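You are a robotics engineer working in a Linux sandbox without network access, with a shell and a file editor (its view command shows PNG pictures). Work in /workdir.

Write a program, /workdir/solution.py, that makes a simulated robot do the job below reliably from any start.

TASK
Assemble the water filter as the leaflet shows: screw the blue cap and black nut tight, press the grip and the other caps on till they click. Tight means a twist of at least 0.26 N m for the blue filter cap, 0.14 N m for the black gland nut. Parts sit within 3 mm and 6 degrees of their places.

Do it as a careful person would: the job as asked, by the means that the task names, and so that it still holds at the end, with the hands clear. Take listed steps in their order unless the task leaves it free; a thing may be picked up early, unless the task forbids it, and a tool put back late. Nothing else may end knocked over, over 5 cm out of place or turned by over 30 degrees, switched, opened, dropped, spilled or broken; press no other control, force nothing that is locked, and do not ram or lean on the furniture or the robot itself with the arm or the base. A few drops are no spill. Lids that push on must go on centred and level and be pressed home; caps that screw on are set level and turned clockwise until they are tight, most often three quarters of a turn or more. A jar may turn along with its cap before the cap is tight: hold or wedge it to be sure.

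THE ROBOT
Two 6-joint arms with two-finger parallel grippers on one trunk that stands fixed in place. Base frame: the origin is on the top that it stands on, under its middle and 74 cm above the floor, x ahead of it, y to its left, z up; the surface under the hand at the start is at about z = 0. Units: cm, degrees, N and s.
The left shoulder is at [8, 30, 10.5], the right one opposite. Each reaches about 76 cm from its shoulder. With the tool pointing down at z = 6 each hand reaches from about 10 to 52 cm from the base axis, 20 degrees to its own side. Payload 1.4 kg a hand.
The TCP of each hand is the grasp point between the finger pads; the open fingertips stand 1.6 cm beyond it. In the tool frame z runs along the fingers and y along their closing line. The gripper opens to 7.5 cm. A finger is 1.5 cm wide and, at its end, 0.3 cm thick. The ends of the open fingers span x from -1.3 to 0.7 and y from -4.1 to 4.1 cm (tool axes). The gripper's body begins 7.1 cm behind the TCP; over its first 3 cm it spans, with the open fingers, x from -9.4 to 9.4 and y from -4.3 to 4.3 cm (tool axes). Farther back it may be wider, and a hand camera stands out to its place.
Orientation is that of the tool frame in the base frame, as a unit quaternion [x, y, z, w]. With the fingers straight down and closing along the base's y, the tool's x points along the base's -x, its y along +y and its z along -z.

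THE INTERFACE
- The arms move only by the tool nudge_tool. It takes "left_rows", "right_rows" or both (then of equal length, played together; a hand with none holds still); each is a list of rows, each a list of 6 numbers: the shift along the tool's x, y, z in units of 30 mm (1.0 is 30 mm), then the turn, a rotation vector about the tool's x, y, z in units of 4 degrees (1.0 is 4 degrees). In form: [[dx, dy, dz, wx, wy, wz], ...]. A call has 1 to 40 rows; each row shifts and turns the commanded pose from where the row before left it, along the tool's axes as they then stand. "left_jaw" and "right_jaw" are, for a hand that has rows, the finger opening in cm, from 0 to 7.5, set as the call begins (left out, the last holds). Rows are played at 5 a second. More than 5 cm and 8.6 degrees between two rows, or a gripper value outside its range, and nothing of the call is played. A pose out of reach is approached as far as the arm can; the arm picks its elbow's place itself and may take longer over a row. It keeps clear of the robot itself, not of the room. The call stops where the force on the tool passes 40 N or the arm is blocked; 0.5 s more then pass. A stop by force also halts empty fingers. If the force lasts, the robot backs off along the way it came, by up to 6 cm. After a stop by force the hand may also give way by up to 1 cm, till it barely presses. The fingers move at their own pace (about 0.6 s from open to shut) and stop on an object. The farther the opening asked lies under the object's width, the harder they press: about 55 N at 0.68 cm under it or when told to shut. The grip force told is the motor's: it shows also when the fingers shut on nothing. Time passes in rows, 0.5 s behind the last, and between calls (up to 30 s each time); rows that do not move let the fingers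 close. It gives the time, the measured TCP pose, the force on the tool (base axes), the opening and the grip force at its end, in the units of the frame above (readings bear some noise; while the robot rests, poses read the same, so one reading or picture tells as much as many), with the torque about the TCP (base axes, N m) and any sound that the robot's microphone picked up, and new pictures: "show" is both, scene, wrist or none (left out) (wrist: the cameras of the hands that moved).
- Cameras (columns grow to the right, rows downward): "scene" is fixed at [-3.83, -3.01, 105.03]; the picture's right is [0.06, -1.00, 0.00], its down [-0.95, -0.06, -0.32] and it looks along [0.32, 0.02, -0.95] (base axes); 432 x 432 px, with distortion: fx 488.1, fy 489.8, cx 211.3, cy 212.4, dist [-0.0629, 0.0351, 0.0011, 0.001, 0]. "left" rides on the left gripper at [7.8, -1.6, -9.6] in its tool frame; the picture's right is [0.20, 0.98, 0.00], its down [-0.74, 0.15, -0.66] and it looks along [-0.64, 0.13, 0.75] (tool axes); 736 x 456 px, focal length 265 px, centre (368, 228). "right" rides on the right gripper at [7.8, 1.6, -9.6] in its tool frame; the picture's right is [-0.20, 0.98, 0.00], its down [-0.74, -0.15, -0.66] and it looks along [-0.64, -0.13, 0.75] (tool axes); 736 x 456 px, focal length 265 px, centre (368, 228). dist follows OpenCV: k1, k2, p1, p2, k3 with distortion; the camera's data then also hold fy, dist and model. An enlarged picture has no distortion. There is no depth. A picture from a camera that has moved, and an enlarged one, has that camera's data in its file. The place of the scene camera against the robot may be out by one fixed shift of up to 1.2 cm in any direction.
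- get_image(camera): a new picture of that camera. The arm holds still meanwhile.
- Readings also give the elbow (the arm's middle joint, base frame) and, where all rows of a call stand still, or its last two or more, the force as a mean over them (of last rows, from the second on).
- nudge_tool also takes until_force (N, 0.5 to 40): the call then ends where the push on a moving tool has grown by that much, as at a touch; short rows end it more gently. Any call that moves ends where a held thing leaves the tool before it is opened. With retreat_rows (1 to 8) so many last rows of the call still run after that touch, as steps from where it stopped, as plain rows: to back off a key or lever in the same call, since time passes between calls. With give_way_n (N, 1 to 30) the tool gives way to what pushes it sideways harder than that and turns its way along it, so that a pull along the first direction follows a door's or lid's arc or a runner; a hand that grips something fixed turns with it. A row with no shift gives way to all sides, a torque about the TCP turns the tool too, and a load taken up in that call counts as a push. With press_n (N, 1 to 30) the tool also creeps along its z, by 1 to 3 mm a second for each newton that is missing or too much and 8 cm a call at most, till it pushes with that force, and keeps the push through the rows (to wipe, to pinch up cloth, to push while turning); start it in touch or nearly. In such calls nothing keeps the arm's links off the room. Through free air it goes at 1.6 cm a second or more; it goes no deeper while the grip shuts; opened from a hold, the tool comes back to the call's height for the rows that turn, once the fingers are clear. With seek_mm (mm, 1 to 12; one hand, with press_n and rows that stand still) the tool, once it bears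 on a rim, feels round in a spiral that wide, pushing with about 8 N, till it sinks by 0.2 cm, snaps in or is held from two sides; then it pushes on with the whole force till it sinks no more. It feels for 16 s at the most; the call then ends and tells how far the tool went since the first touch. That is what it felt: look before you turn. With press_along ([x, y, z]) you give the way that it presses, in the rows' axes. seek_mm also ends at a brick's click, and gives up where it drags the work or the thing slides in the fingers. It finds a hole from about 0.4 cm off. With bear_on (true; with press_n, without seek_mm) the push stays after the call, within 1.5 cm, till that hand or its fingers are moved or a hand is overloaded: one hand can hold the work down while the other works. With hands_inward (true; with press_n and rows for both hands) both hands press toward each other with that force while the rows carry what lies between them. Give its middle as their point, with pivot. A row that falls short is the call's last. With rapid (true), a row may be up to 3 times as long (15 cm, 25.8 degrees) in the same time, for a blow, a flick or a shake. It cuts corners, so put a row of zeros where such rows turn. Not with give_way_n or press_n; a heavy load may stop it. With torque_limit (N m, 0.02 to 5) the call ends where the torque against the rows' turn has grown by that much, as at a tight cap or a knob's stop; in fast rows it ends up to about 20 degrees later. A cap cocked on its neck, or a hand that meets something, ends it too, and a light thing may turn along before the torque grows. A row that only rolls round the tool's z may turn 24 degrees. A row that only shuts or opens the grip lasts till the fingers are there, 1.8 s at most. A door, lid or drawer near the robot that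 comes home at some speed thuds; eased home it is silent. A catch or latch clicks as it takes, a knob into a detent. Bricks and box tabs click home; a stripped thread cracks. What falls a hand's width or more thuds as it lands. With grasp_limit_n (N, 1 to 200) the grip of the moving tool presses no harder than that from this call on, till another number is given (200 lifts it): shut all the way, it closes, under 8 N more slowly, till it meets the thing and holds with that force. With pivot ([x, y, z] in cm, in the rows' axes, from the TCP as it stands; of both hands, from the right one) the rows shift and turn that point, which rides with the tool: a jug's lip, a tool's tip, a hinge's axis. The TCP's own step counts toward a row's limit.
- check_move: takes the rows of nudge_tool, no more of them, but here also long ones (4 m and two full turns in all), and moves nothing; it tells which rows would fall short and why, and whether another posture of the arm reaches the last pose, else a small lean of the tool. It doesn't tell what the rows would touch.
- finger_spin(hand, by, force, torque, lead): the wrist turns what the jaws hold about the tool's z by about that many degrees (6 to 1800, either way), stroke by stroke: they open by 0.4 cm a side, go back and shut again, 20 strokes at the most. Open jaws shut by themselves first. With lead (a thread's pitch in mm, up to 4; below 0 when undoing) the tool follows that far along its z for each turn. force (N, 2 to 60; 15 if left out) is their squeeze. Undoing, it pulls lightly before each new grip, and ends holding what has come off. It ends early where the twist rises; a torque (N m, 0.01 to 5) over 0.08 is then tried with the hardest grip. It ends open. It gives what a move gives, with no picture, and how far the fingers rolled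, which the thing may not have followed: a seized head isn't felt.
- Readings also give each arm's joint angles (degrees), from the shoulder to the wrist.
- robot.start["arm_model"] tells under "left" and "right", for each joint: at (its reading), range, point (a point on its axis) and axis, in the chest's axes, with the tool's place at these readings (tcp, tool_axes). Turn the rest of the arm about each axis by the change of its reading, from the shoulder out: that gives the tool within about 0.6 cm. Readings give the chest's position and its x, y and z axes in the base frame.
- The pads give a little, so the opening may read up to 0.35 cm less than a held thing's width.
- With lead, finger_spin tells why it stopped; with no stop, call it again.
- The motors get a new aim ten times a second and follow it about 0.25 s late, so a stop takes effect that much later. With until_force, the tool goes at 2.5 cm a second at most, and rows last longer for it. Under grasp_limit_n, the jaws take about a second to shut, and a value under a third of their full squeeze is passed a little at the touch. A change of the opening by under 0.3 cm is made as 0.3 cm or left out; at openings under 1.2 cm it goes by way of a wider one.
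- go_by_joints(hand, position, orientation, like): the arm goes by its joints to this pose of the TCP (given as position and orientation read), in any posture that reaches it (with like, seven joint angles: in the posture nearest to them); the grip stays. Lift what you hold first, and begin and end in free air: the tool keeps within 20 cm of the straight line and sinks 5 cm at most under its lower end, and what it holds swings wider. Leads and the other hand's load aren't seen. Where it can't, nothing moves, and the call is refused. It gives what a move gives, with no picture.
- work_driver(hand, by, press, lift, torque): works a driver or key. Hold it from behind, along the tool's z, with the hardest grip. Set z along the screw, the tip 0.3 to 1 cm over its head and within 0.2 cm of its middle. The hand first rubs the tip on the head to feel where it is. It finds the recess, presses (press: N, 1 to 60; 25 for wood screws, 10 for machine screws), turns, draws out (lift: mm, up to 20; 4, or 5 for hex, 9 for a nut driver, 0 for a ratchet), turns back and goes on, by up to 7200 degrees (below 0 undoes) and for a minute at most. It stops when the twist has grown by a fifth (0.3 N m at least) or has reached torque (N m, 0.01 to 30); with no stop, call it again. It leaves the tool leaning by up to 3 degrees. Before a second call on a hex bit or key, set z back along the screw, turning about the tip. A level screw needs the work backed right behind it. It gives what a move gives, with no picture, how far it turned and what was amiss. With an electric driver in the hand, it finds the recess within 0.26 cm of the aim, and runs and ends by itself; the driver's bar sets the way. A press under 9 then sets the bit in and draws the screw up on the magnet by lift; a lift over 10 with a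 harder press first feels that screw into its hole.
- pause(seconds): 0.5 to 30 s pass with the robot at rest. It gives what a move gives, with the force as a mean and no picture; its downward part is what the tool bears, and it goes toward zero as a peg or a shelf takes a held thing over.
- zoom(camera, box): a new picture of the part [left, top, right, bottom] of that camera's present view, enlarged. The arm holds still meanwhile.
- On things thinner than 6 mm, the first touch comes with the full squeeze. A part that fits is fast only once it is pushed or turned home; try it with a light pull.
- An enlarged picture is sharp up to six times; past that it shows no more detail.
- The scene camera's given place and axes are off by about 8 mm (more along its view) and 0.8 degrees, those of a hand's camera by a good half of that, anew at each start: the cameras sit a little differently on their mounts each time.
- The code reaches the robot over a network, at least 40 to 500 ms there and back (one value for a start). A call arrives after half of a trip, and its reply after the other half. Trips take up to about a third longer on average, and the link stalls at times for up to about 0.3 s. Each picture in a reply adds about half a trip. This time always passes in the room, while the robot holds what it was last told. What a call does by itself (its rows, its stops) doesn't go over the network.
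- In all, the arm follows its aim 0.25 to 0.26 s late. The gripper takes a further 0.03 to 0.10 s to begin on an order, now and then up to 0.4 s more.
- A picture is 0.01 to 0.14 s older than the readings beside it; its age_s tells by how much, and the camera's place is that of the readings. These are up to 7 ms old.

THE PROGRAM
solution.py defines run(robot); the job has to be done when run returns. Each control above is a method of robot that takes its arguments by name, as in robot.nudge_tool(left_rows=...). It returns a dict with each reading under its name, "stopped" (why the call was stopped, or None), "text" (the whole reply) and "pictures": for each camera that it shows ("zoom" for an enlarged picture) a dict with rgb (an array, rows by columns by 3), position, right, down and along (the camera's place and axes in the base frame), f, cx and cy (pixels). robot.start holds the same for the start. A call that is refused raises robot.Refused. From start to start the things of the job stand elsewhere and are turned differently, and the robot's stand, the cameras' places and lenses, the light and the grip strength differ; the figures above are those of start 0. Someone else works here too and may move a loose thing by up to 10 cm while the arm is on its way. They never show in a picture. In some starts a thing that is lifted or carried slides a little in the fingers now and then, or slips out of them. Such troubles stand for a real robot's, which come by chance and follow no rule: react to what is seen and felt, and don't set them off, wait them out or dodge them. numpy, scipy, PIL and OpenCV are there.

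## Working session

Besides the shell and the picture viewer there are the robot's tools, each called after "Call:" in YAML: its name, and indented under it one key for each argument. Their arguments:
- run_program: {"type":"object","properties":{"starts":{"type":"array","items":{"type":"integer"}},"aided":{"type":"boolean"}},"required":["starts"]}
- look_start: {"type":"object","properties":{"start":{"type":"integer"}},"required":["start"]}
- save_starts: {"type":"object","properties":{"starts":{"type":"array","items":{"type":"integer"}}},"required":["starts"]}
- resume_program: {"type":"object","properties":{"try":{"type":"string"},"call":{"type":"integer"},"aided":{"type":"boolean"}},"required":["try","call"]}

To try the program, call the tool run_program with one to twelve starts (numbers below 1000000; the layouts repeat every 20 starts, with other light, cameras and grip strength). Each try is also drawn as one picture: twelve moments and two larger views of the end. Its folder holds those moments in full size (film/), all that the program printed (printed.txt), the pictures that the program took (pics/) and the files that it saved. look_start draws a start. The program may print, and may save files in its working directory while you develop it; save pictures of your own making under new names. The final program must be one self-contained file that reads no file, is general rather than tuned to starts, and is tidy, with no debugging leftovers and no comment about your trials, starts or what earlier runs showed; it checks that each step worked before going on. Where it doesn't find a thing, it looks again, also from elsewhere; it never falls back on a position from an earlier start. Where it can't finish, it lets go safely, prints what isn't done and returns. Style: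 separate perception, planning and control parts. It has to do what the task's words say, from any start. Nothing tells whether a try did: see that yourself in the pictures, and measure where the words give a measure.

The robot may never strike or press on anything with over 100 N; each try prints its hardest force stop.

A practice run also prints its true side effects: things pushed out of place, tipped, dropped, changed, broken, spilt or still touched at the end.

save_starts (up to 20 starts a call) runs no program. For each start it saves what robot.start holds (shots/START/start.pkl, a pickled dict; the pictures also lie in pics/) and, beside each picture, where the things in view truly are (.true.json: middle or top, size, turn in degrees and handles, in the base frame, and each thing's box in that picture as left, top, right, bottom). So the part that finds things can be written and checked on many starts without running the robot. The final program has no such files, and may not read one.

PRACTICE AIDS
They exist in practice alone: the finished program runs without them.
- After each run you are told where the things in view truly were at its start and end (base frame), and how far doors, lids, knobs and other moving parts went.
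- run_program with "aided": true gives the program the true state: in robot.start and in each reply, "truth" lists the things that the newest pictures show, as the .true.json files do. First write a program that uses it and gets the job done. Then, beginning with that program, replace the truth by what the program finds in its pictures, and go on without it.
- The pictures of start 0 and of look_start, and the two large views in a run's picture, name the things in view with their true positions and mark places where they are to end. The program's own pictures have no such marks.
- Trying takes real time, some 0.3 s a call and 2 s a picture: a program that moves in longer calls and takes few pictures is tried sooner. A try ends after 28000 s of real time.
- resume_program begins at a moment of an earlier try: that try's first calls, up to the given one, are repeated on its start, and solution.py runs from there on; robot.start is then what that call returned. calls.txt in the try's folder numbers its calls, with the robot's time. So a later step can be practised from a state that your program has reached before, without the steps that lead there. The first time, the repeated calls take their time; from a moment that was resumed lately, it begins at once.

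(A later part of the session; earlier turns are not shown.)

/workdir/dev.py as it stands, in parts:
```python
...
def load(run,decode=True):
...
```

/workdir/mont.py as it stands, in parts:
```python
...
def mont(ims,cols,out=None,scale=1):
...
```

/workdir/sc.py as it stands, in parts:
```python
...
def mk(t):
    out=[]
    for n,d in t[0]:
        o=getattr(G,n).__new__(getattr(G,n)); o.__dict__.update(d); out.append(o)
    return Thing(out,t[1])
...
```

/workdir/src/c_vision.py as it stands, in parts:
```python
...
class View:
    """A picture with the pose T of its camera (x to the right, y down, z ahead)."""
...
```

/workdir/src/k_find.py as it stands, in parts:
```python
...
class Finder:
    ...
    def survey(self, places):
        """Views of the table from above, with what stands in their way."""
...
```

```bash
cd /workdir && cat src/j_skills.py devhook.py build.py ed.py dev.py sc.py
```

```text
from src.i_moves import *  # DEV
# =====================================================================================================================
# CONTROL: taking a part and putting it in its place
# =====================================================================================================================

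LEAD = 0.26 / (2 * math.pi)   # of both threads, cm for each radian
TWIST_NOISE = 0.18            # N m that the joints' friction may add to the reading


class Fitter:
    def __init__(self, robot):
        self.rig, self.bench = Rig(robot), Bench()
        self.eyes = Eyes(self.rig, self.bench)
        self.mover = Mover(self.rig, self.bench, self.eyes)
        self.arms = list(self.rig.arms.values())

    def reach_for(self, part, plan):
        """Brings the open fingers round the part, aiming by the hand's own camera."""
        arm, hand = plan.arm, plan.hand
        self.mover.go(arm, backed_off(hand, STANDOFF))
        self.rig.jaw(arm, part.width + JAW_ROOM)
        self.eyes.locate(arm)
        for _ in range(3):
            if not part.mirror and not self.eyes.refit(arm, part):
                raise Trouble(f"the {part.name} isn't where it was")
            hand = aligned(hand @ plan.in_hand, part.T[:3, 3], part.T[:3, 2]) @ inv(plan.in_hand)
            if norm(backed_off(hand, STANDOFF)[:3, 3] - arm.T[:3, 3]) < 0.6:
                break
            self.rig.straight(arm, backed_off(hand, STANDOFF))
        if self.rig.straight(arm, hand, 1.0, 3.0, until_force=16):
            self.rig.straight(arm, backed_off(hand, STANDOFF))
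            raise Trouble(f"the fingers ran into something on their way to the {part.name}")
        self.mover.settle(arm, hand, PAD, 0.12)

    def take(self, part, plan):
        arm = plan.arm
        self.reach_for(part, plan)
        self.rig.play(arm, [STILL] * 6, 0, grasp_limit_n=part.squeeze)
        LOG("gripped", arm.gap, arm.grip, arm.force)  # DBG
        if not arm.holds(part):
            self.rig.jaw(arm, part.width + JAW_ROOM)
            self.rig.straight(arm, backed_off(arm.T, STANDOFF))
            part.T = None
            raise Trouble(f"the fingers missed the {part.name}")
        part.in_hand = between_pads(part, inv(arm.T) @ part.T, plan.in_hand)
        arm.held, part.T, part.placed = part, None, False
        self.rig.straight(arm, raised(arm.T, 3.0), 0.8)
        self.check_hold(arm)
        if not part.mirror:
            self.eyes.in_hand(arm, 1.0)
        LOG("lifted", arm.gap, arm.grip, twist_between(plan.in_hand, aligned(plan.in_hand, part.in_hand[:3, 3], part.in_hand[:3, 2]), PAD))  # DBG

    def check_hold(self, arm):
        if not arm.holds(arm.held):
            raise Trouble(f"the {arm.held.name} has slipped out")

    def let_go(self, arm):
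        part = arm.held
        part.T = arm.carried()
        self.rig.jaw(arm, part.width + (0.6 if part.wall else RELEASE_ROOM))
        arm.held = None
        self.rig.straight(arm, raised(arm.T, 2.5) if part.wall else backed_off(arm.T, 3.0))

    def bring(self, arm):
        """Carries the part over its place, and has the other hand watch from the side. Returns the watchers."""
        part = arm.held
        scores = fitting_scores(arm, part, part.in_hand, self.bench.obstacles())
        if scores.max() == -np.inf:
            raise Trouble(f"the {part.name} can't be put in as it is held")
        mouth = self.bench.mouth(part)
        over = pose((*mouth[:2], part.over + HOVER)) @ SPINS[scores.argmax()] @ inv(part.in_hand)
        self.mover.go(arm, raised(over, 0.8))
        self.check_hold(arm)
        self.eyes.locate(arm)
        return [] if part.mirror else self.watch(arm, mouth, raised(over, part.entry + 0.4 - part.over - HOVER))

    def watch(self, arm, mouth, hand):
        part, watcher = arm.held, self.rig.other(arm)
        own = unit(((hand @ arm.mount)[:3, 3] - mouth)[:2])
        low = raised(hand, release_height(part, part.in_hand) - part.entry - 0.4)
        sweep = arm.balls(arm.postures(np.array([arm.T, hand, low, backed_off(hand, 3)]))[0]).reshape(-1, 4)
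        ring = apply(hand @ part.in_hand, [(part.radius * math.cos(a), part.radius * math.sin(a), z)
                                           for a in np.arange(12) * 30 * DEG for z in (0, min(part.height, 2))])
        screens = [BODY, arm.hand().at(hand)] + self.bench.loose() + [
            p.thing() for p in self.bench.parts if p.placed and p.site != part.site]

        def cost(eyes):
            sight = unit(eyes - mouth)
            return 3 * (unit(sight[:, :2]) @ own) ** 2 + 2 * sight[:, 2] ** 2 + 0.04 * np.linalg.norm(eyes - mouth, axis=1)

        if not self.mover.look_at(watcher, ring, (17, 48), (8, 65), screens, cost, sweep):
            return []
        self.eyes.locate(watcher)
        LOG("watcher", (watcher.T @ watcher.mount)[:3, 3] - mouth, "own", own)  # DBG
        return [watcher]

    def upright_at(self, arm, foot):
        """The hand's pose that holds its part upright with the foot there."""
        return aligned(arm.carried(), foot) @ inv(arm.held.in_hand)

    def line_up(self, arm, watchers, z, slack=1.5, over=None):
        """Corrects the held part's pose till the cameras show it upright and in line with what takes it."""
        part = arm.held
        for attempt in range(6):
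            aim = self.bench.mouth(part)[:2] if over is None else over
            self.mover.settle(arm, self.upright_at(arm, np.r_[aim, z]), part.in_hand[:3, 3], 0.08, 2)
            self.check_hold(arm)
            T = self.eyes.compare(arm, watchers, slack if attempt == 0 else 0.7)
            if T is None:
                raise Trouble(f"the {part.name} can't be seen in the hand")
            aim = self.bench.mouth(part)[:2] if over is None else over
            LOG("line_up", T[:3, 3] - np.r_[aim, z], swing(UP, T[:3, 2]) / DEG)  # DBG
            if norm(T[:2, 3] - aim) < 0.09 + 0.02 * attempt and tilt(T) < (1.2 + 0.3 * attempt) * DEG and abs(T[2, 3] - z) < 0.25:
                return
        raise Trouble(f"the {part.name} won't line up")

    def lower(self, arm, z):
        """Lowers the held part straight down, softly. Returns whether its foot got to that height."""
        goal = raised(arm.T, z - arm.carried()[2, 3])
        stopped = self.rig.straight(arm, goal, 0.5, until_force=18)
        short = arm.T[2, 3] - goal[2, 3]
        LOG("lower", z, "short", short, stopped, arm.force)  # DBG
        if stopped or short > 0.3:
            self.rig.through(arm, [raised(arm.T, 0.1)], bearing=True)
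            return False
        return True

    def enter(self, arm, watchers):
        """Gets the foot of the part into, or over, what takes it."""
        part = arm.held
        low = part.rest or release_height(part, part.in_hand)
        for _ in range(4):
            self.line_up(arm, watchers, part.entry + 0.4)
            z = max(low, part.entry - 0.7)
            if self.lower(arm, z):
                T = self.eyes.compare(arm, watchers)
                LOG("entered", None if T is None else (T[:3, 3] - np.r_[self.bench.mouth(part)[:2], z], swing(UP, T[:3, 2]) / DEG))  # DBG
                if T is not None and T[2, 3] < z + 0.35 and norm(T[:2, 3] - self.bench.mouth(part)[:2]) < 0.3 and tilt(T) < 5 * DEG:
                    return
            self.rig.straight(arm, raised(arm.T, part.entry + 0.8 - min(z, arm.carried()[2, 3])))
        raise Trouble(f"the {part.name} won't go in")

    def put_in(self, arm):
        """Puts the held part in its place. A part that clicks is pressed home; a screw cap is left on its thread."""
        part, watchers = arm.held, self.bring(arm)
        low = part.rest or release_height(part, part.in_hand)
        heard = len(self.rig.sounds)
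        if part.mirror:
            self.mover.settle(arm, self.upright_at(arm, np.r_[part.site, low]), PAD, 0.1)
            self.check_hold(arm)
        elif part.wall:
            self.line_up(arm, watchers, part.entry + 0.4)
            self.line_up(arm, watchers, low - 0.1, 0.7)
        else:
            self.enter(arm, watchers)
            if part.onto is not None and part.onto.wobbles and part.finish == "screw":
                part.onto.T = pose((*part.site, part.onto.T[2, 3]))
                self.line_up(arm, watchers, RIM + 0.4, 1.0, np.array(part.site))
            if arm.carried()[2, 3] > low + 0.5:
                self.rig.straight(arm, self.upright_at(arm, np.r_[self.bench.mouth(part)[:2], low + 0.3]), 0.8, until_force=18)
            self.lower(arm, low)
        if part.finish == "click":
            self.press(arm, heard)
        self.let_go(arm)
        return watchers

    def press(self, arm, heard):
        """Presses the held part down, a little more each time, till it clicks."""
        part, hand = arm.held, arm.T
        for depth in np.arange(0.25, 2.1, 0.25):
            if len(self.rig.sounds) > heard:
                break
            stopped = self.rig.through(arm, [raised(hand, -depth)], bearing=True)
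            LOG("press", depth, arm.carried()[2, 3], arm.force, stopped)  # DBG
            if stopped:
                break
        self.rig.through(arm, [raised(arm.T, 0.1)], bearing=True)
        return len(self.rig.sounds) > heard

    def screw(self, part):
        """Turns a cap that lies on its thread clockwise, stroke by stroke, till it is tight."""
        plan, reach = stroke_plan(self.arms, part, self.bench.obstacles(part))
        if plan.arm is None:
            raise Trouble(f"no hand can turn the {part.name}")
        arm, centre, turned = plan.arm, np.r_[part.site, part.rest], 0.0
        LOG("strokes", arm.side, tilt(inv(plan.in_hand) @ pose(R=rot(X * math.pi))) / DEG, reach / DEG)  # DBG
        self.mover.park(self.rig.other(arm))
        self.rig.jaw(arm, part.width + RELEASE_ROOM + 0.4)
        self.mover.go(arm, backed_off(plan.hand, 2.5))
        self.eyes.locate(arm)
        stalls = 0
        for count in range(math.ceil(4.5 * 2 * math.pi / reach)):
            sunk = min(max(turned - math.pi, 0) * LEAD, part.rest - part.seat)
            start = raised(plan.hand, -sunk)
            self.mover.settle(arm, start, PAD, 0.12, 2)
            self.rig.play(arm, [STILL] * 3, 0, grasp_limit_n=200)
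            held = arm.holds(part)
            done, twist = self.stroke(arm, part, raised(start, -0.15), centre, reach) if held else (0.0, 0.0)
            turned, stalls = turned + done, stalls + (done < reach / 2)
            LOG("stroke", done / DEG, turned / DEG, twist, arm.gap, (arm.T @ plan.in_hand)[:3, 3])  # DBG
            self.rig.jaw(arm, part.width + RELEASE_ROOM + 0.4)
            if twist > part.twist + TWIST_NOISE or stalls > 2 or not held:
                break
            if count == 0:
                self.eyes.locate(arm)
            self.rig.through(arm, arc(arc(start, centre, -done)[-1], centre, done), 4.0, 7.6)
        self.rig.straight(arm, backed_off(arm.T, 2.5))
        if twist <= part.twist + TWIST_NOISE:
            raise Trouble(f"the {part.name} didn't get tight")
        return arm

    def stroke(self, arm, part, start, centre, reach):
        """One clockwise stroke. Returns how far the hand turned, and the twist that the cap then bore at rest."""
        def progress():
            return (twist_between(arm.T, start)[5] + 20 * DEG) % (2 * math.pi) - 20 * DEG

        def way(begin, end):
            return arc(arc(start, centre, -begin, -begin * LEAD)[-1], centre, begin - end, (begin - end) * LEAD)

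        stopped = self.rig.through(arm, way(0, reach), 2.0, 6.0, bearing=True, torque_limit=0.2)
        aim, twist = progress(), 0.0
        LOG("   turn", aim / DEG, arm.twist_on(centre), arm.force, bool(stopped))  # DBG
        for _ in range(6 if stopped else 0):
            if twist > part.twist + 2 * TWIST_NOISE or aim > reach:
                break
            stopped = self.rig.through(arm, way(aim, aim + 2.5 * DEG), bearing=True)
            aim, twist = aim + 2.5 * DEG, max(twist, arm.twist_on(centre))
            LOG("   tighten", aim / DEG, progress() / DEG, arm.twist_on(centre), arm.force, stopped)  # DBG
            if stopped:
                break
        self.rig.through(arm, [arm.T], bearing=True)
        return progress(), twist

    def fit(self, part):
        plan = direct_plan(self.arms, part, self.bench.obstacles(part))
        LOG("PLAN", part.name, plan.arm.side, angle(plan.in_hand[:3, 2], -UP) / DEG)  # DBG
        self.take(part, plan)
        watchers = self.put_in(plan.arm)
        guess = pose((*part.site, part.rest if part.finish == "screw" else part.seat))
        T = guess if part.mirror else self.eyes.inspect([plan.arm] + watchers, part, guess)
        LOG("seated", None if T is None else (T[:3, 3], swing(UP, T[:3, 2]) / DEG))  # DBG
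        part.T, part.placed = guess if T is None else T, True
        if part.finish == "screw":
            SAVE(self, "screw")  # DBG
            arm = self.screw(part)
            T = self.eyes.inspect([arm], part, pose((*part.site, part.seat)))
            LOG("tight", None if T is None else (T[:3, 3], swing(UP, T[:3, 2]) / DEG))  # DBG
            part.T = pose((*part.site, part.seat))
import pickle as _pk, time as _tm, os as _os
np.set_printoptions(precision=2,suppress=True,linewidth=200)
_R=[None]
class Logged:
    """dev only: records calls and replies"""
    most=1100; limit=3000
    def __init__(s, robot, n=0):
        s.t0=_tm.time()
        s._r=robot; s.start=robot.start; s.Refused=robot.Refused; s.n=n; s.t=0; _R[0]=s
        s._f=open('log.stream','wb'); s._put('start',{},robot.start); s._l=open('dbg.txt','w'); _os.makedirs('dbg',exist_ok=True)
    def _put(s,name,kw,r):
        if isinstance(r,dict):
            s.t=r.get('time',s.t)
            r=dict(r); r['pictures']={k:{**p,'rgb':cv2.imencode('.jpg',np.asarray(p['rgb']),[cv2.IMWRITE_JPEG_QUALITY,97,cv2.IMWRITE_JPEG_SAMPLING_FACTOR,cv2.IMWRITE_JPEG_SAMPLING_FACTOR_444])[1]} for k,p in r.get('pictures',{}).items()}
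        _pk.dump((name,kw,r),s._f); s._f.flush()
    def __getattr__(s,name):
        def f(**kw):
            s.n+=1
            if s.n>s.most or _tm.time()-s.t0>s.limit: LOG('WATCHDOG'); raise SystemExit('watchdog')
            try: r=getattr(s._r,name)(**kw)
            except s.Refused as e:
                s._put(name,kw,str(e)); raise
            s._put(name,kw,r)
            odd={k:str(v)[:110] for k,v in r.items() if not k.startswith(('left','right','chest','taken','stops so')) and 'times;' not in k and k not in('text','time','pictures','truth') and v is not None}
            if odd: LOG('  !',name,odd)
            return r
        return f
def LOG(*a):
    s=_R[0]; print(f'[{s.n} {s.t:.0f}s]',*[round(x,2) if isinstance(x,float) else x for x in a],file=s._l,flush=True)
def DBG(kind,name,fit):
    s=_R[0]; LOG('   ',kind,name,fit.twist[:3],fit.twist[3:]/DEG,'sup',fit.support,fit.count,'sc',float(fit.score))
    ims=[]
    for v,others in fit.scenes:
        im=(255*(v.rgb[:,:,::-1]/255.)**.7).astype(np.uint8).copy()
        o=Outline(v,[t.at(fit.motion@t.T) for t in fit.things],others,np.zeros(3),5.0)
        if len(o):
            for p,m,c in zip(o.pixels,*o.measure(1.0)): cv2.circle(im,(int(p[0]*16),int(p[1]*16)),14,(0,255,0) if abs(m)<1.2 and c>.15 else (255,0,255),-1,cv2.LINE_AA,4)
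        cv2.putText(im,f'{s.n} {kind} {name} {fit.support:.2f}',(5,20),0,.7,(0,0,255),2); ims.append(im)
    if kind in('compare','inspect','refit','inhand','pin'):
        sol=lambda t:[(type(x).__name__,vars(x)) for x in t.solids]
        with open('scenes.stream','ab') as f: _pk.dump((s.n,kind,name,fit.T,[(cv2.imencode('.jpg',v.rgb,[1,96])[1],v.f,v.centre,v.T,[(sol(t),t.T) for t in o]) for v,o in fit.scenes]),f)
    for k,im in enumerate(ims): cv2.imwrite(f'dbg/{s.n:04d}_{kind}{k}.jpg',im,[cv2.IMWRITE_JPEG_QUALITY,85])
def SAVE(F,tag=''):
    import sys,types; m=types.ModuleType(Fitter.__module__); m.__dict__.update(globals()); sys.modules[Fitter.__module__]=m
    r=F.rig.robot; rep=F.rig.reply; F.rig.robot=None; F.rig.reply={'text':rep['text']}
    _pk.dump(F,open(f'ck_{r.n}.pkl','wb')); F.rig.robot=r; F.rig.reply=rep; LOG('SAVE',tag)
class _U(_pk.Unpickler):
    def find_class(s,m,n): return globals()[n] if n in globals() and m.split('.')[0] not in('numpy','scipy','builtins') else super().find_class(m,n)
def RESTORE(robot,run,n):
    F=_U(open(f'/workdir/runs/{run}/ck_{n}.pkl','rb')).load(); F.rig.robot=Logged(robot,n)
    for p,q in zip(F.bench.parts,leaflet_parts()):
        for k,v in vars(q).items():
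            if k not in('T','in_hand','placed','onto'): setattr(p,k,v)
    F.rig.call('pause',seconds=.5); return F
START=int(_os.getcwd().split('start')[-1]) if 'start' in _os.getcwd() else 0
def TRUTH():
    import json; T={}
    for k in range(3):
      for c in ('scene','left','right'):
        fn=f'/workdir/shots/{START%20+20*k}/pics/000_{c}.true.json'
        if _os.path.exists(fn):
            for t in json.load(open(fn))['things']: T.setdefault(t['name'],t)
    return T
def TRUE(p):
    t=[t for n,t in TRUTH().items() if p.name.split()[0 if 'cap' in p.name else -1] in n.split()]
    return t[0] if t else None
def WAKE(F):
    up=[[0,0,-.5,0,0,0]]+[[0,0,-.5,0,-1,0]]*4
    F.rig.call('nudge_tool',left_rows=up,right_rows=up)
    for a in F.arms: F.eyes.find_mount(a)
def AIDED(F):
    TR=TRUTH(); b=TR['filter pump body']['centre']; W=pose([-b[0],-b[1],0]); F.bench.base=W; F.bench.board_found=True; F.bench.unknown_height=0
    for a in F.arms: a.set_work(W,0,0)
    lf=TR['water filter leaflet']; F.bench.leaflet=W@pose([*lf['centre'][:2],0],rot(UP*(lf['yaw']+90)*DEG))@pose([-9.65,0,0])
    for p in F.bench.parts:
        t=TRUE(p)
        if p.T is None and t:
            c=apply(W,t['centre']); tl=t['tilt']*DEG; ax=np.array([np.sign(c[0])*math.sin(tl),0,math.cos(tl)]); p.T=axis_pose(c-ax*p.height/2,ax)
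    WAKE(F)
    for a in F.arms:
        F.mover.look_at(a,np.array([[0,0,4.]]),(30,38),(45,80),[]); F.eyes.locate(a); F.mover.park(a); F.eyes.locate(a)
def KEEP(tag,scenes,F):
    sol=lambda t:[(type(x).__name__,vars(x)) for x in t.solids]
    with open('survey.stream','ab') as f: _pk.dump((tag,F.bench.base,[(cv2.imencode('.png',v.rgb)[1],v.f,v.centre,v.T,[(sol(t),t.T) for t in o],side,balls) for v,o,side,balls in scenes]),f)
import sys,re,glob
# usage: build.py main_file   (dev build)  |  build.py final
def cat(fs,drop): return '\n\n'.join(''.join(l for l in open(f) if not l.rstrip().endswith(drop)).strip('\n')+'\n' for f in fs)
fs=sorted(glob.glob('src/?_*.py'))
if sys.argv[1]=='final': s=cat(fs,('# DEV','# DBG'))
else: s='import os\nos.environ["OMP_NUM_THREADS"]=os.environ["OPENBLAS_NUM_THREADS"]="1"\n'+cat(fs,('# DEV',))+'\n\n'+open('devhook.py').read()+'\n\n'+cat([sys.argv[1]],('# DEV',))
open('solution.py','w').write(s);compile(s,'solution.py','exec')
def sub(f,a,b):
    s=open(f).read(); assert s.count(a)==1,(f,a,s.count(a)); open(f,'w').write(s.replace(a,b))
import pickle,cv2,numpy as np,time
from mont import mont
from src.a_geom import *
from src.c_vision import *
np.set_printoptions(precision=2,suppress=True,linewidth=200)
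def camT(p):
    R=np.c_[p['right'],p['down'],p['along']];return pose(p['position'],Rotation.from_matrix(R).as_matrix())
def toolT(r,s): return pose(r[s+'_position'],Rotation.from_quat(r[s+'_orientation']).as_matrix())
def draw(view,things,others=[],k=1,gamma=1,im=None,col=None,crop=False):
    if im is None:
        im=view.rgb[:,:,::-1]
        im=cv2.resize((255*(im/255.)**gamma).astype(np.uint8),None,fx=k,fy=k,interpolation=cv2.INTER_CUBIC)
    o=Outline(view,things,others,np.zeros(3),4.0)
    if len(o):
        miss,clear=o.measure(1.0)
        for p,m,c in zip(o.pixels,miss,clear):
            q=((p+.5)*k-.5)*16
            cv2.circle(im,(int(q[0]),int(q[1])),14,col or ((0,255,0) if abs(m)<1.2 and c>.15 else (255,0,255)),-1,cv2.LINE_AA,4)
        if crop:
            lo=np.maximum(o.pixels.min(0)-12,0)*k;hi=(o.pixels.max(0)+12)*k
            im=im[int(lo[1]):int(hi[1]),int(lo[0]):int(hi[0])]
    return im
PAL=np.array([(0,0,0),(60,140,60),(90,160,200),(128,128,128),(30,30,30),(255,60,0),(0,0,255),(0,128,255),(0,255,255),(200,230,230)],np.uint8)
from src.e_motion import *
def load(run,decode=True):
    out=[];f=open(f'/workdir/runs/{run}/log.stream','rb')
    while True:
        try: n,kw,r=pickle.load(f)
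        except Exception: return out
        if isinstance(r,dict) and decode:
            for p in r['pictures'].values(): p['rgb']=cv2.imdecode(p['rgb'],1)
        out.append((n,kw,r))
from dev import *
import glob,src.a_geom as G
def mk(t):
    out=[]
    for n,d in t[0]:
        o=getattr(G,n).__new__(getattr(G,n)); o.__dict__.update(d); out.append(o)
    return Thing(out,t[1])
def scenes(runs,name=None,kinds=None):
    for run in sorted(glob.glob('/workdir/runs/'+runs)):
        try: f=open(run+'/scenes.stream','rb')
        except OSError: continue
        while True:
            try: n,kind,nm,T,S=pickle.load(f)
            except Exception: break
            if (name is None or nm==name) and (kinds is None or kind in kinds):
                yield run.split('/')[-1],n,kind,nm,T,[(View(dict(rgb=cv2.imdecode(j,1),f=fl,cx=c[0]+.5,cy=c[1]+.5),VT),[mk(t) for t in o]) for j,fl,c,VT,o in S]
def crop(view,thing,others,size=380,overlay=True):
    pts=np.vstack([apply(thing.T,s.balls(0.)[:,:3]) for s in thing.solids]); p=view.project(pts); c=(p.min(0)+p.max(0))/2; r=(p.max(0)-p.min(0)).max()*.62
    k=size/(2*r); M=np.array([[k,0,size/2-k*c[0]],[0,k,size/2-k*c[1]]])
    im=cv2.warpAffine((255*(view.rgb[:,:,::-1]/255.)**.7).astype(np.uint8),M,(size,size),flags=cv2.INTER_CUBIC)
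    o=Outline(view,[thing],others,np.zeros(3),6.0)
    if len(o) and overlay:
        for q,m,cl in zip(o.pixels@M[:,:2].T+M[:,2],*o.measure(1.0)): cv2.circle(im,(int(q[0]*16),int(q[1]*16)),14,(0,255,0) if abs(m)<1.2 and cl>.15 else (255,0,255),-1,cv2.LINE_AA,4)
    return im
P={p.name:p for p in leaflet_parts()}
```

```bash
cd /workdir && for r in runs/021_*; do echo == $r; grep -E 'board|flips|BOARD|NOVIEW|NOLOOK|locate|mount|!' $r/dbg.txt | cut -c1-170 | head -50; ls -la $r/survey.stream; done; cat mont.py tr.py
```

```text
== runs/021_start100
[3 2s]     mount left [ 0.31 -0.11 -0.36] [ 0.14 -0.29 -0.04] sup 0.65 291 sc 0.56
[5 2s]     mount right [ 0.05 -0.21 -0.  ] [-0.39 -0.07  0.13] sup 0.65 276 sc 0.6
[9 8s] board [36. -6.  0.] [0. 0. 0.]
[9 8s] flips [np.float64(2.3510246163237376), np.float64(0.7367572148915755)]
[10 8s]     locate left [ 0.65  0.03 -0.21] [-0.9   2.31  0.41] sup 0.95 245 sc 1.32
[11 8s]     locate right [ 0.54  0.07 -0.17] [-1.08  1.   -1.2 ] sup 0.85 522 sc 1.03
[11 8s] BOARD [33. -6.  0.] [33.8, -6.0, 6.3] [array([-1.01, -0.24, -0.03,  0.05, -0.94,  0.02]), array([-0.47, -0.33, -0.03,  0.08, -0.82,  0.19])]
[13 13s]     locate left [0.06 0.17 0.08] [-0.25  0.11  0.22] sup 0.92 426 sc 1.11
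[15 16s]     locate right [-0.11  0.08 -0.04] [0.22 0.13 0.15] sup 0.83 551 sc 1.1
[17 18s]     locate left [-0.08 -0.13 -0.01] [ 0.04  0.16 -0.06] sup 0.94 104 sc 1.51
[19 19s]     locate right [ 0.2  -0.04 -0.03] [-0.   -0.33 -0.23] sup 0.85 382 sc 1.17
[21 22s]     locate left [-0.08  0.08 -0.07] [0.03 0.13 0.  ] sup 1.0 34 sc 1.93
[23 24s]     locate right [-0.    0.08 -0.02] [0.2  0.   0.03] sup 0.89 122 sc 1.48
[25 26s]     locate left [-0.18  0.03  0.01] [ 0.13  0.13 -0.08] sup 1.0 17 sc 1.95
[27 28s]     locate right [-0.13 -0.06  0.02] [ 0.01 -0.05 -0.12] sup 1.0 35 sc 1.98
[29 32s]     locate right [ 0.05 -0.02 -0.03] [ 0.06 -0.11 -0.06] sup 0.89 567 sc 1.0
[32 34s]     locate right [ 0.01 -0.03 -0.01] [-0.14 -0.05 -0.07] sup 0.9 390 sc 1.18
[35 37s]     locate right [-0.06 -0.13 -0.11] [-0.01  0.05 -0.04] sup 0.92 136 sc 1.51
[38 39s]     locate left [-0.09 -0.   -0.01] [-0.12 -0.08  0.03] sup 1.0 35 sc 1.99
[41 42s]     locate left [-0.02 -0.05 -0.05] [-0.08 -0.05 -0.05] sup 1.0 45 sc 1.94
[44 44s]     locate left [-0.06 -0.05 -0.03] [ 0.14 -0.25 -0.06] sup 0.95 55 sc 1.71
[46 44s]     locate left [-0.05 -0.01  0.02] [ 0.01 -0.13 -0.01] sup 0.92 53 sc 1.71
[49 47s]     locate left [0.18 0.25 0.05] [0.26 0.1  0.33] sup 0.89 90 sc 1.37
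-rw-r--r-- 1 agent agent 6852397 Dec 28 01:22 runs/021_start100/survey.stream
== runs/021_start102
[3 2s]     mount left [ 0.16 -0.75 -0.27] [-0.58 -0.52  0.12] sup 0.63 276 sc 0.58
[5 2s]     mount right [-0.38 -0.54 -0.31] [ 0.09 -0.36  0.01] sup 0.63 260 sc 0.53
[9 10s] board [ 38. -13.   0.] [0. 0. 4.]
[9 10s] flips [np.float64(2.124172524382446), np.float64(0.7761090601124794)]
[10 10s]     locate left [0.39 2.33 0.3 ] [-3.8   1.76 -2.38] sup 0.88 437 sc 1.07
[11 10s]     locate right [-1.7   2.96  0.32] [ 0.5  -2.19 -6.1 ] sup 0.87 445 sc 1.08
[11 10s] BOARD [ 35.01 -13.21   0.  ] [33.8, -11.0, 6.3] [array([-0.7 , -2.95, -0.04,  0.37, -0.92, -0.09]), array([ 2.48, -2.88,  0.21,  0.18, -0.55,  0.06])]
[13 16s]     locate left [ 0.13  0.2  -0.04] [0.72 0.25 0.02] sup 0.88 487 sc 1.08
[15 18s]     locate right [ 0.33  0.25 -0.04] [ 0.66  0.08 -0.03] sup 0.89 397 sc 1.06
[17 21s]     locate left [ 0.05 -0.24  0.08] [ 0.07  0.35 -0.22] sup 0.94 86 sc 1.46
[19 24s]     locate right [-0.03 -0.13 -0.04] [-0.33  0.33 -0.07] sup 0.88 525 sc 1.0
[21 27s]     locate left [-0.01  0.32  0.02] [ 0.28 -0.01  0.07] sup 1.0 6 sc 1.97
[23 30s]     locate right [-0.09 -0.2  -0.1 ] [ 0.1   0.25 -0.11] sup 0.86 223 sc 1.29
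[25 33s]     locate left [0. 0. 0.] [0. 0. 0.] sup 0.0 0 sc -inf
[27 34s]     locate right [-0.05 -0.07  0.01] [-0.03  0.18 -0.12] sup 0.87 239 sc 1.3
[29 37s]     locate right [-0.01  0.04 -0.04] [ 0.05 -0.08  0.01] sup 0.86 494 sc 1.11
[32 40s]     locate right [-0.07 -0.09 -0.04] [ 0.09 -0.03 -0.29] sup 0.85 266 sc 1.22
[35 43s]     locate right [-0.06  0.07  0.01] [0.08 0.26 0.17] sup 0.92 163 sc 1.46
[38 46s]     locate left [ 0.06  0.07 -0.07] [ 0.4  -0.03  0.08] sup 0.92 47 sc 1.76
[40 46s]     locate left [ 0.06  0.07 -0.08] [ 0.44 -0.01  0.09] sup 0.92 47 sc 1.72
[43 50s]     locate left [-0.06 -0.07 -0.03] [-0.13 -0.07  0.1 ] sup 0.88 523 sc 1.12
[46 53s]     locate left [-0.03  0.08 -0.03] [ 0.09 -0.04  0.22] sup 0.86 420 sc 1.12
[49 59s]     locate left [-0.14  0.28 -0.13] [ 0.06 -0.06  0.14] sup 0.97 34 sc 1.82
-rw-r--r-- 1 agent agent 6880163 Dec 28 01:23 runs/021_start102/survey.stream
== runs/021_start103
[3 2s]     mount left [-0.38  0.21  0.44] [-0.08 -0.7  -0.13] sup 0.67 289 sc 0.52
[5 2s]     mount right [ 0.01 -0.1   0.15] [ 0.43  0.   -0.34] sup 0.66 294 sc 0.57
[9 8s] board [35. -2.  0.] [0. 0. 0.]
[9 8s] flips [np.float64(2.2498175830619767), np.float64(0.842904320171661)]
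[10 8s]     locate left [ 1.98  1.07 -0.28] [-2.23  4.49  2.09] sup 0.86 196 sc 1.14
[11 8s]     locate right [ 1.69  0.8  -0.26] [ 0.14  3.11 -3.97] sup 0.91 702 sc 1.09
[11 8s] BOARD [32. -2.  0.] [33.8, -1.0, 6.3] [array([-2.45, -1.28, -0.14,  0.15, -1.04, -0.19]), array([-2.02, -0.96, -0.2 ,  0.05, -0.99,  0.45])]
[13 13s]     locate left [0.08 0.04 0.04] [-0.07 -0.01  0.22] sup 0.92 322 sc 1.03
[15 15s]     locate right [-0.05 -0.01 -0.04] [-0.11  0.06  0.23] sup 0.92 583 sc 1.09
[17 17s]     locate left [ 0.03  0.1  -0.02] [ 0.01 -0.04  0.18] sup 0.9 215 sc 1.1
[19 20s]     locate right [ 0.12 -0.04  0.06] [ 0.17  0.14 -0.01] sup 0.94 165 sc 1.3
[21 22s]     locate left [ 0.13 -0.23 -0.11] [-0.29 -0.   -0.06] sup 0.95 41 sc 1.79
[23 24s]     locate right [0.   0.28 0.1 ] [ 0.04 -0.05  0.09] sup 0.94 47 sc 1.75
[25 27s]     locate left [ 0.31 -0.28 -0.23] [-0.8  -0.15 -0.09] sup 1.0 24 sc 1.4
[27 29s]     locate right [-0.01  0.33  0.22] [ 0.25 -0.44 -0.19] sup 1.0 22 sc 1.99
[29 32s]     locate right [0.02 0.06 0.03] [ 0.1  -0.02 -0.07] sup 0.93 177 sc 1.27
[32 38s]     locate right [-0.01  0.28  0.09] [-0.57 -0.16  0.08] sup 0.89 342 sc 1.07
[35 41s]     locate right [ 0.03 -0.23  0.05] [-0.29 -0.26 -0.23] sup 0.93 312 sc 1.13
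[38 44s]     locate right [-0.05  0.07 -0.3 ] [-0.24  0.44  0.18] sup 0.93 213 sc 1.26
[41 47s]     locate right [ 0.09 -0.07  0.16] [ 0.04  0.02 -0.25] sup 0.94 168 sc 1.24
[44 49s]     locate left [ 0.19 -0.4  -0.04] [-0.22  0.04  0.14] sup 0.95 59 sc 1.81
[47 51s]     locate left [-0.08 -0.01  0.02] [-0.05 -0.39  0.14] sup 0.92 244 sc 1.14
[50 55s]     locate left [-0.04  0.12 -0.01] [ 0.11 -0.08  0.  ] sup 0.96 49 sc 1.86
[53 57s]     locate left [ 0.02  0.1  -0.02] [ 0.    0.07 -0.01] sup 0.89 287 sc 1.07
[56 59s]     locate left [ 0.11  0.15 -0.01] [ 0.07 -0.05  0.36] sup 0.97 118 sc 1.41
-rw-r--r-- 1 agent agent 7148028 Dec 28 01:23 runs/021_start103/survey.stream
import cv2,numpy as np,sys
def mont(ims,cols,out=None,scale=1):
    ims=[cv2.imread(i) if isinstance(i,str) else i for i in ims]
    if scale!=1: ims=[cv2.resize(i,None,fx=scale,fy=scale,interpolation=cv2.INTER_CUBIC if scale>1 else cv2.INTER_AREA) for i in ims]
    h=max(i.shape[0] for i in ims);w=max(i.shape[1] for i in ims)
    rows=(len(ims)+cols-1)//cols
    M=np.zeros((rows*h,cols*w,3),np.uint8)
    for k,i in enumerate(ims):
        if i.ndim==2: i=np.dstack([i]*3)
        M[k//cols*h:k//cols*h+i.shape[0],k%cols*w:k%cols*w+i.shape[1]]=i
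    if out: cv2.imwrite(out,M)
    return M
if __name__=='__main__':
    mont(sys.argv[4:],int(sys.argv[2]),sys.argv[1],float(sys.argv[3]))
import json,os
def truth(s):
    T={}
    for k in (0,20):
        for c in ('scene','left','right'):
            for t in json.load(open(f'/workdir/shots/{s%20+k}/pics/000_{c}.true.json'))['things']: T.setdefault(t['name'],t)
    return T
```

```bash
cd /workdir && cat > sv.py <<'E'
from sc import *
from src.k_find import *
from tr import truth
def stream(run):
    out=[];f=open(f'/workdir/runs/{run}/survey.stream','rb')
    while True:
        try: tag,base,S=pickle.load(f)
        except Exception: return out
        j,fl,c,VT,o,side,balls=S[0]
        out.append((tag,base,View(dict(rgb=cv2.imdecode(j,1),f=fl,cx=c[0]+.5,cy=c[1]+.5),VT),[mk(t) for t in o],side,balls))
E
python -c "
from sv import *
S=stream('021_start103')
mont([s[2].rgb[:,:,::-1] for s in S if s[0]=='survey'],2,'v/a.png',1)
mont([s[2].rgb[:,:,::-1] for s in S if s[0]!='survey'],3,'v/b.png',.7)
print([s[0] for s in S])
"
```

```text
['survey', 'survey', 'survey', 'survey', 'survey', 'survey', 'survey', 'survey', 'cartridge', 'cartridge', 'blue cap', 'blue cap', 'orange cap', 'strainer', 'yellow cap', 'yellow cap', 'black nut', 'red grip']
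```

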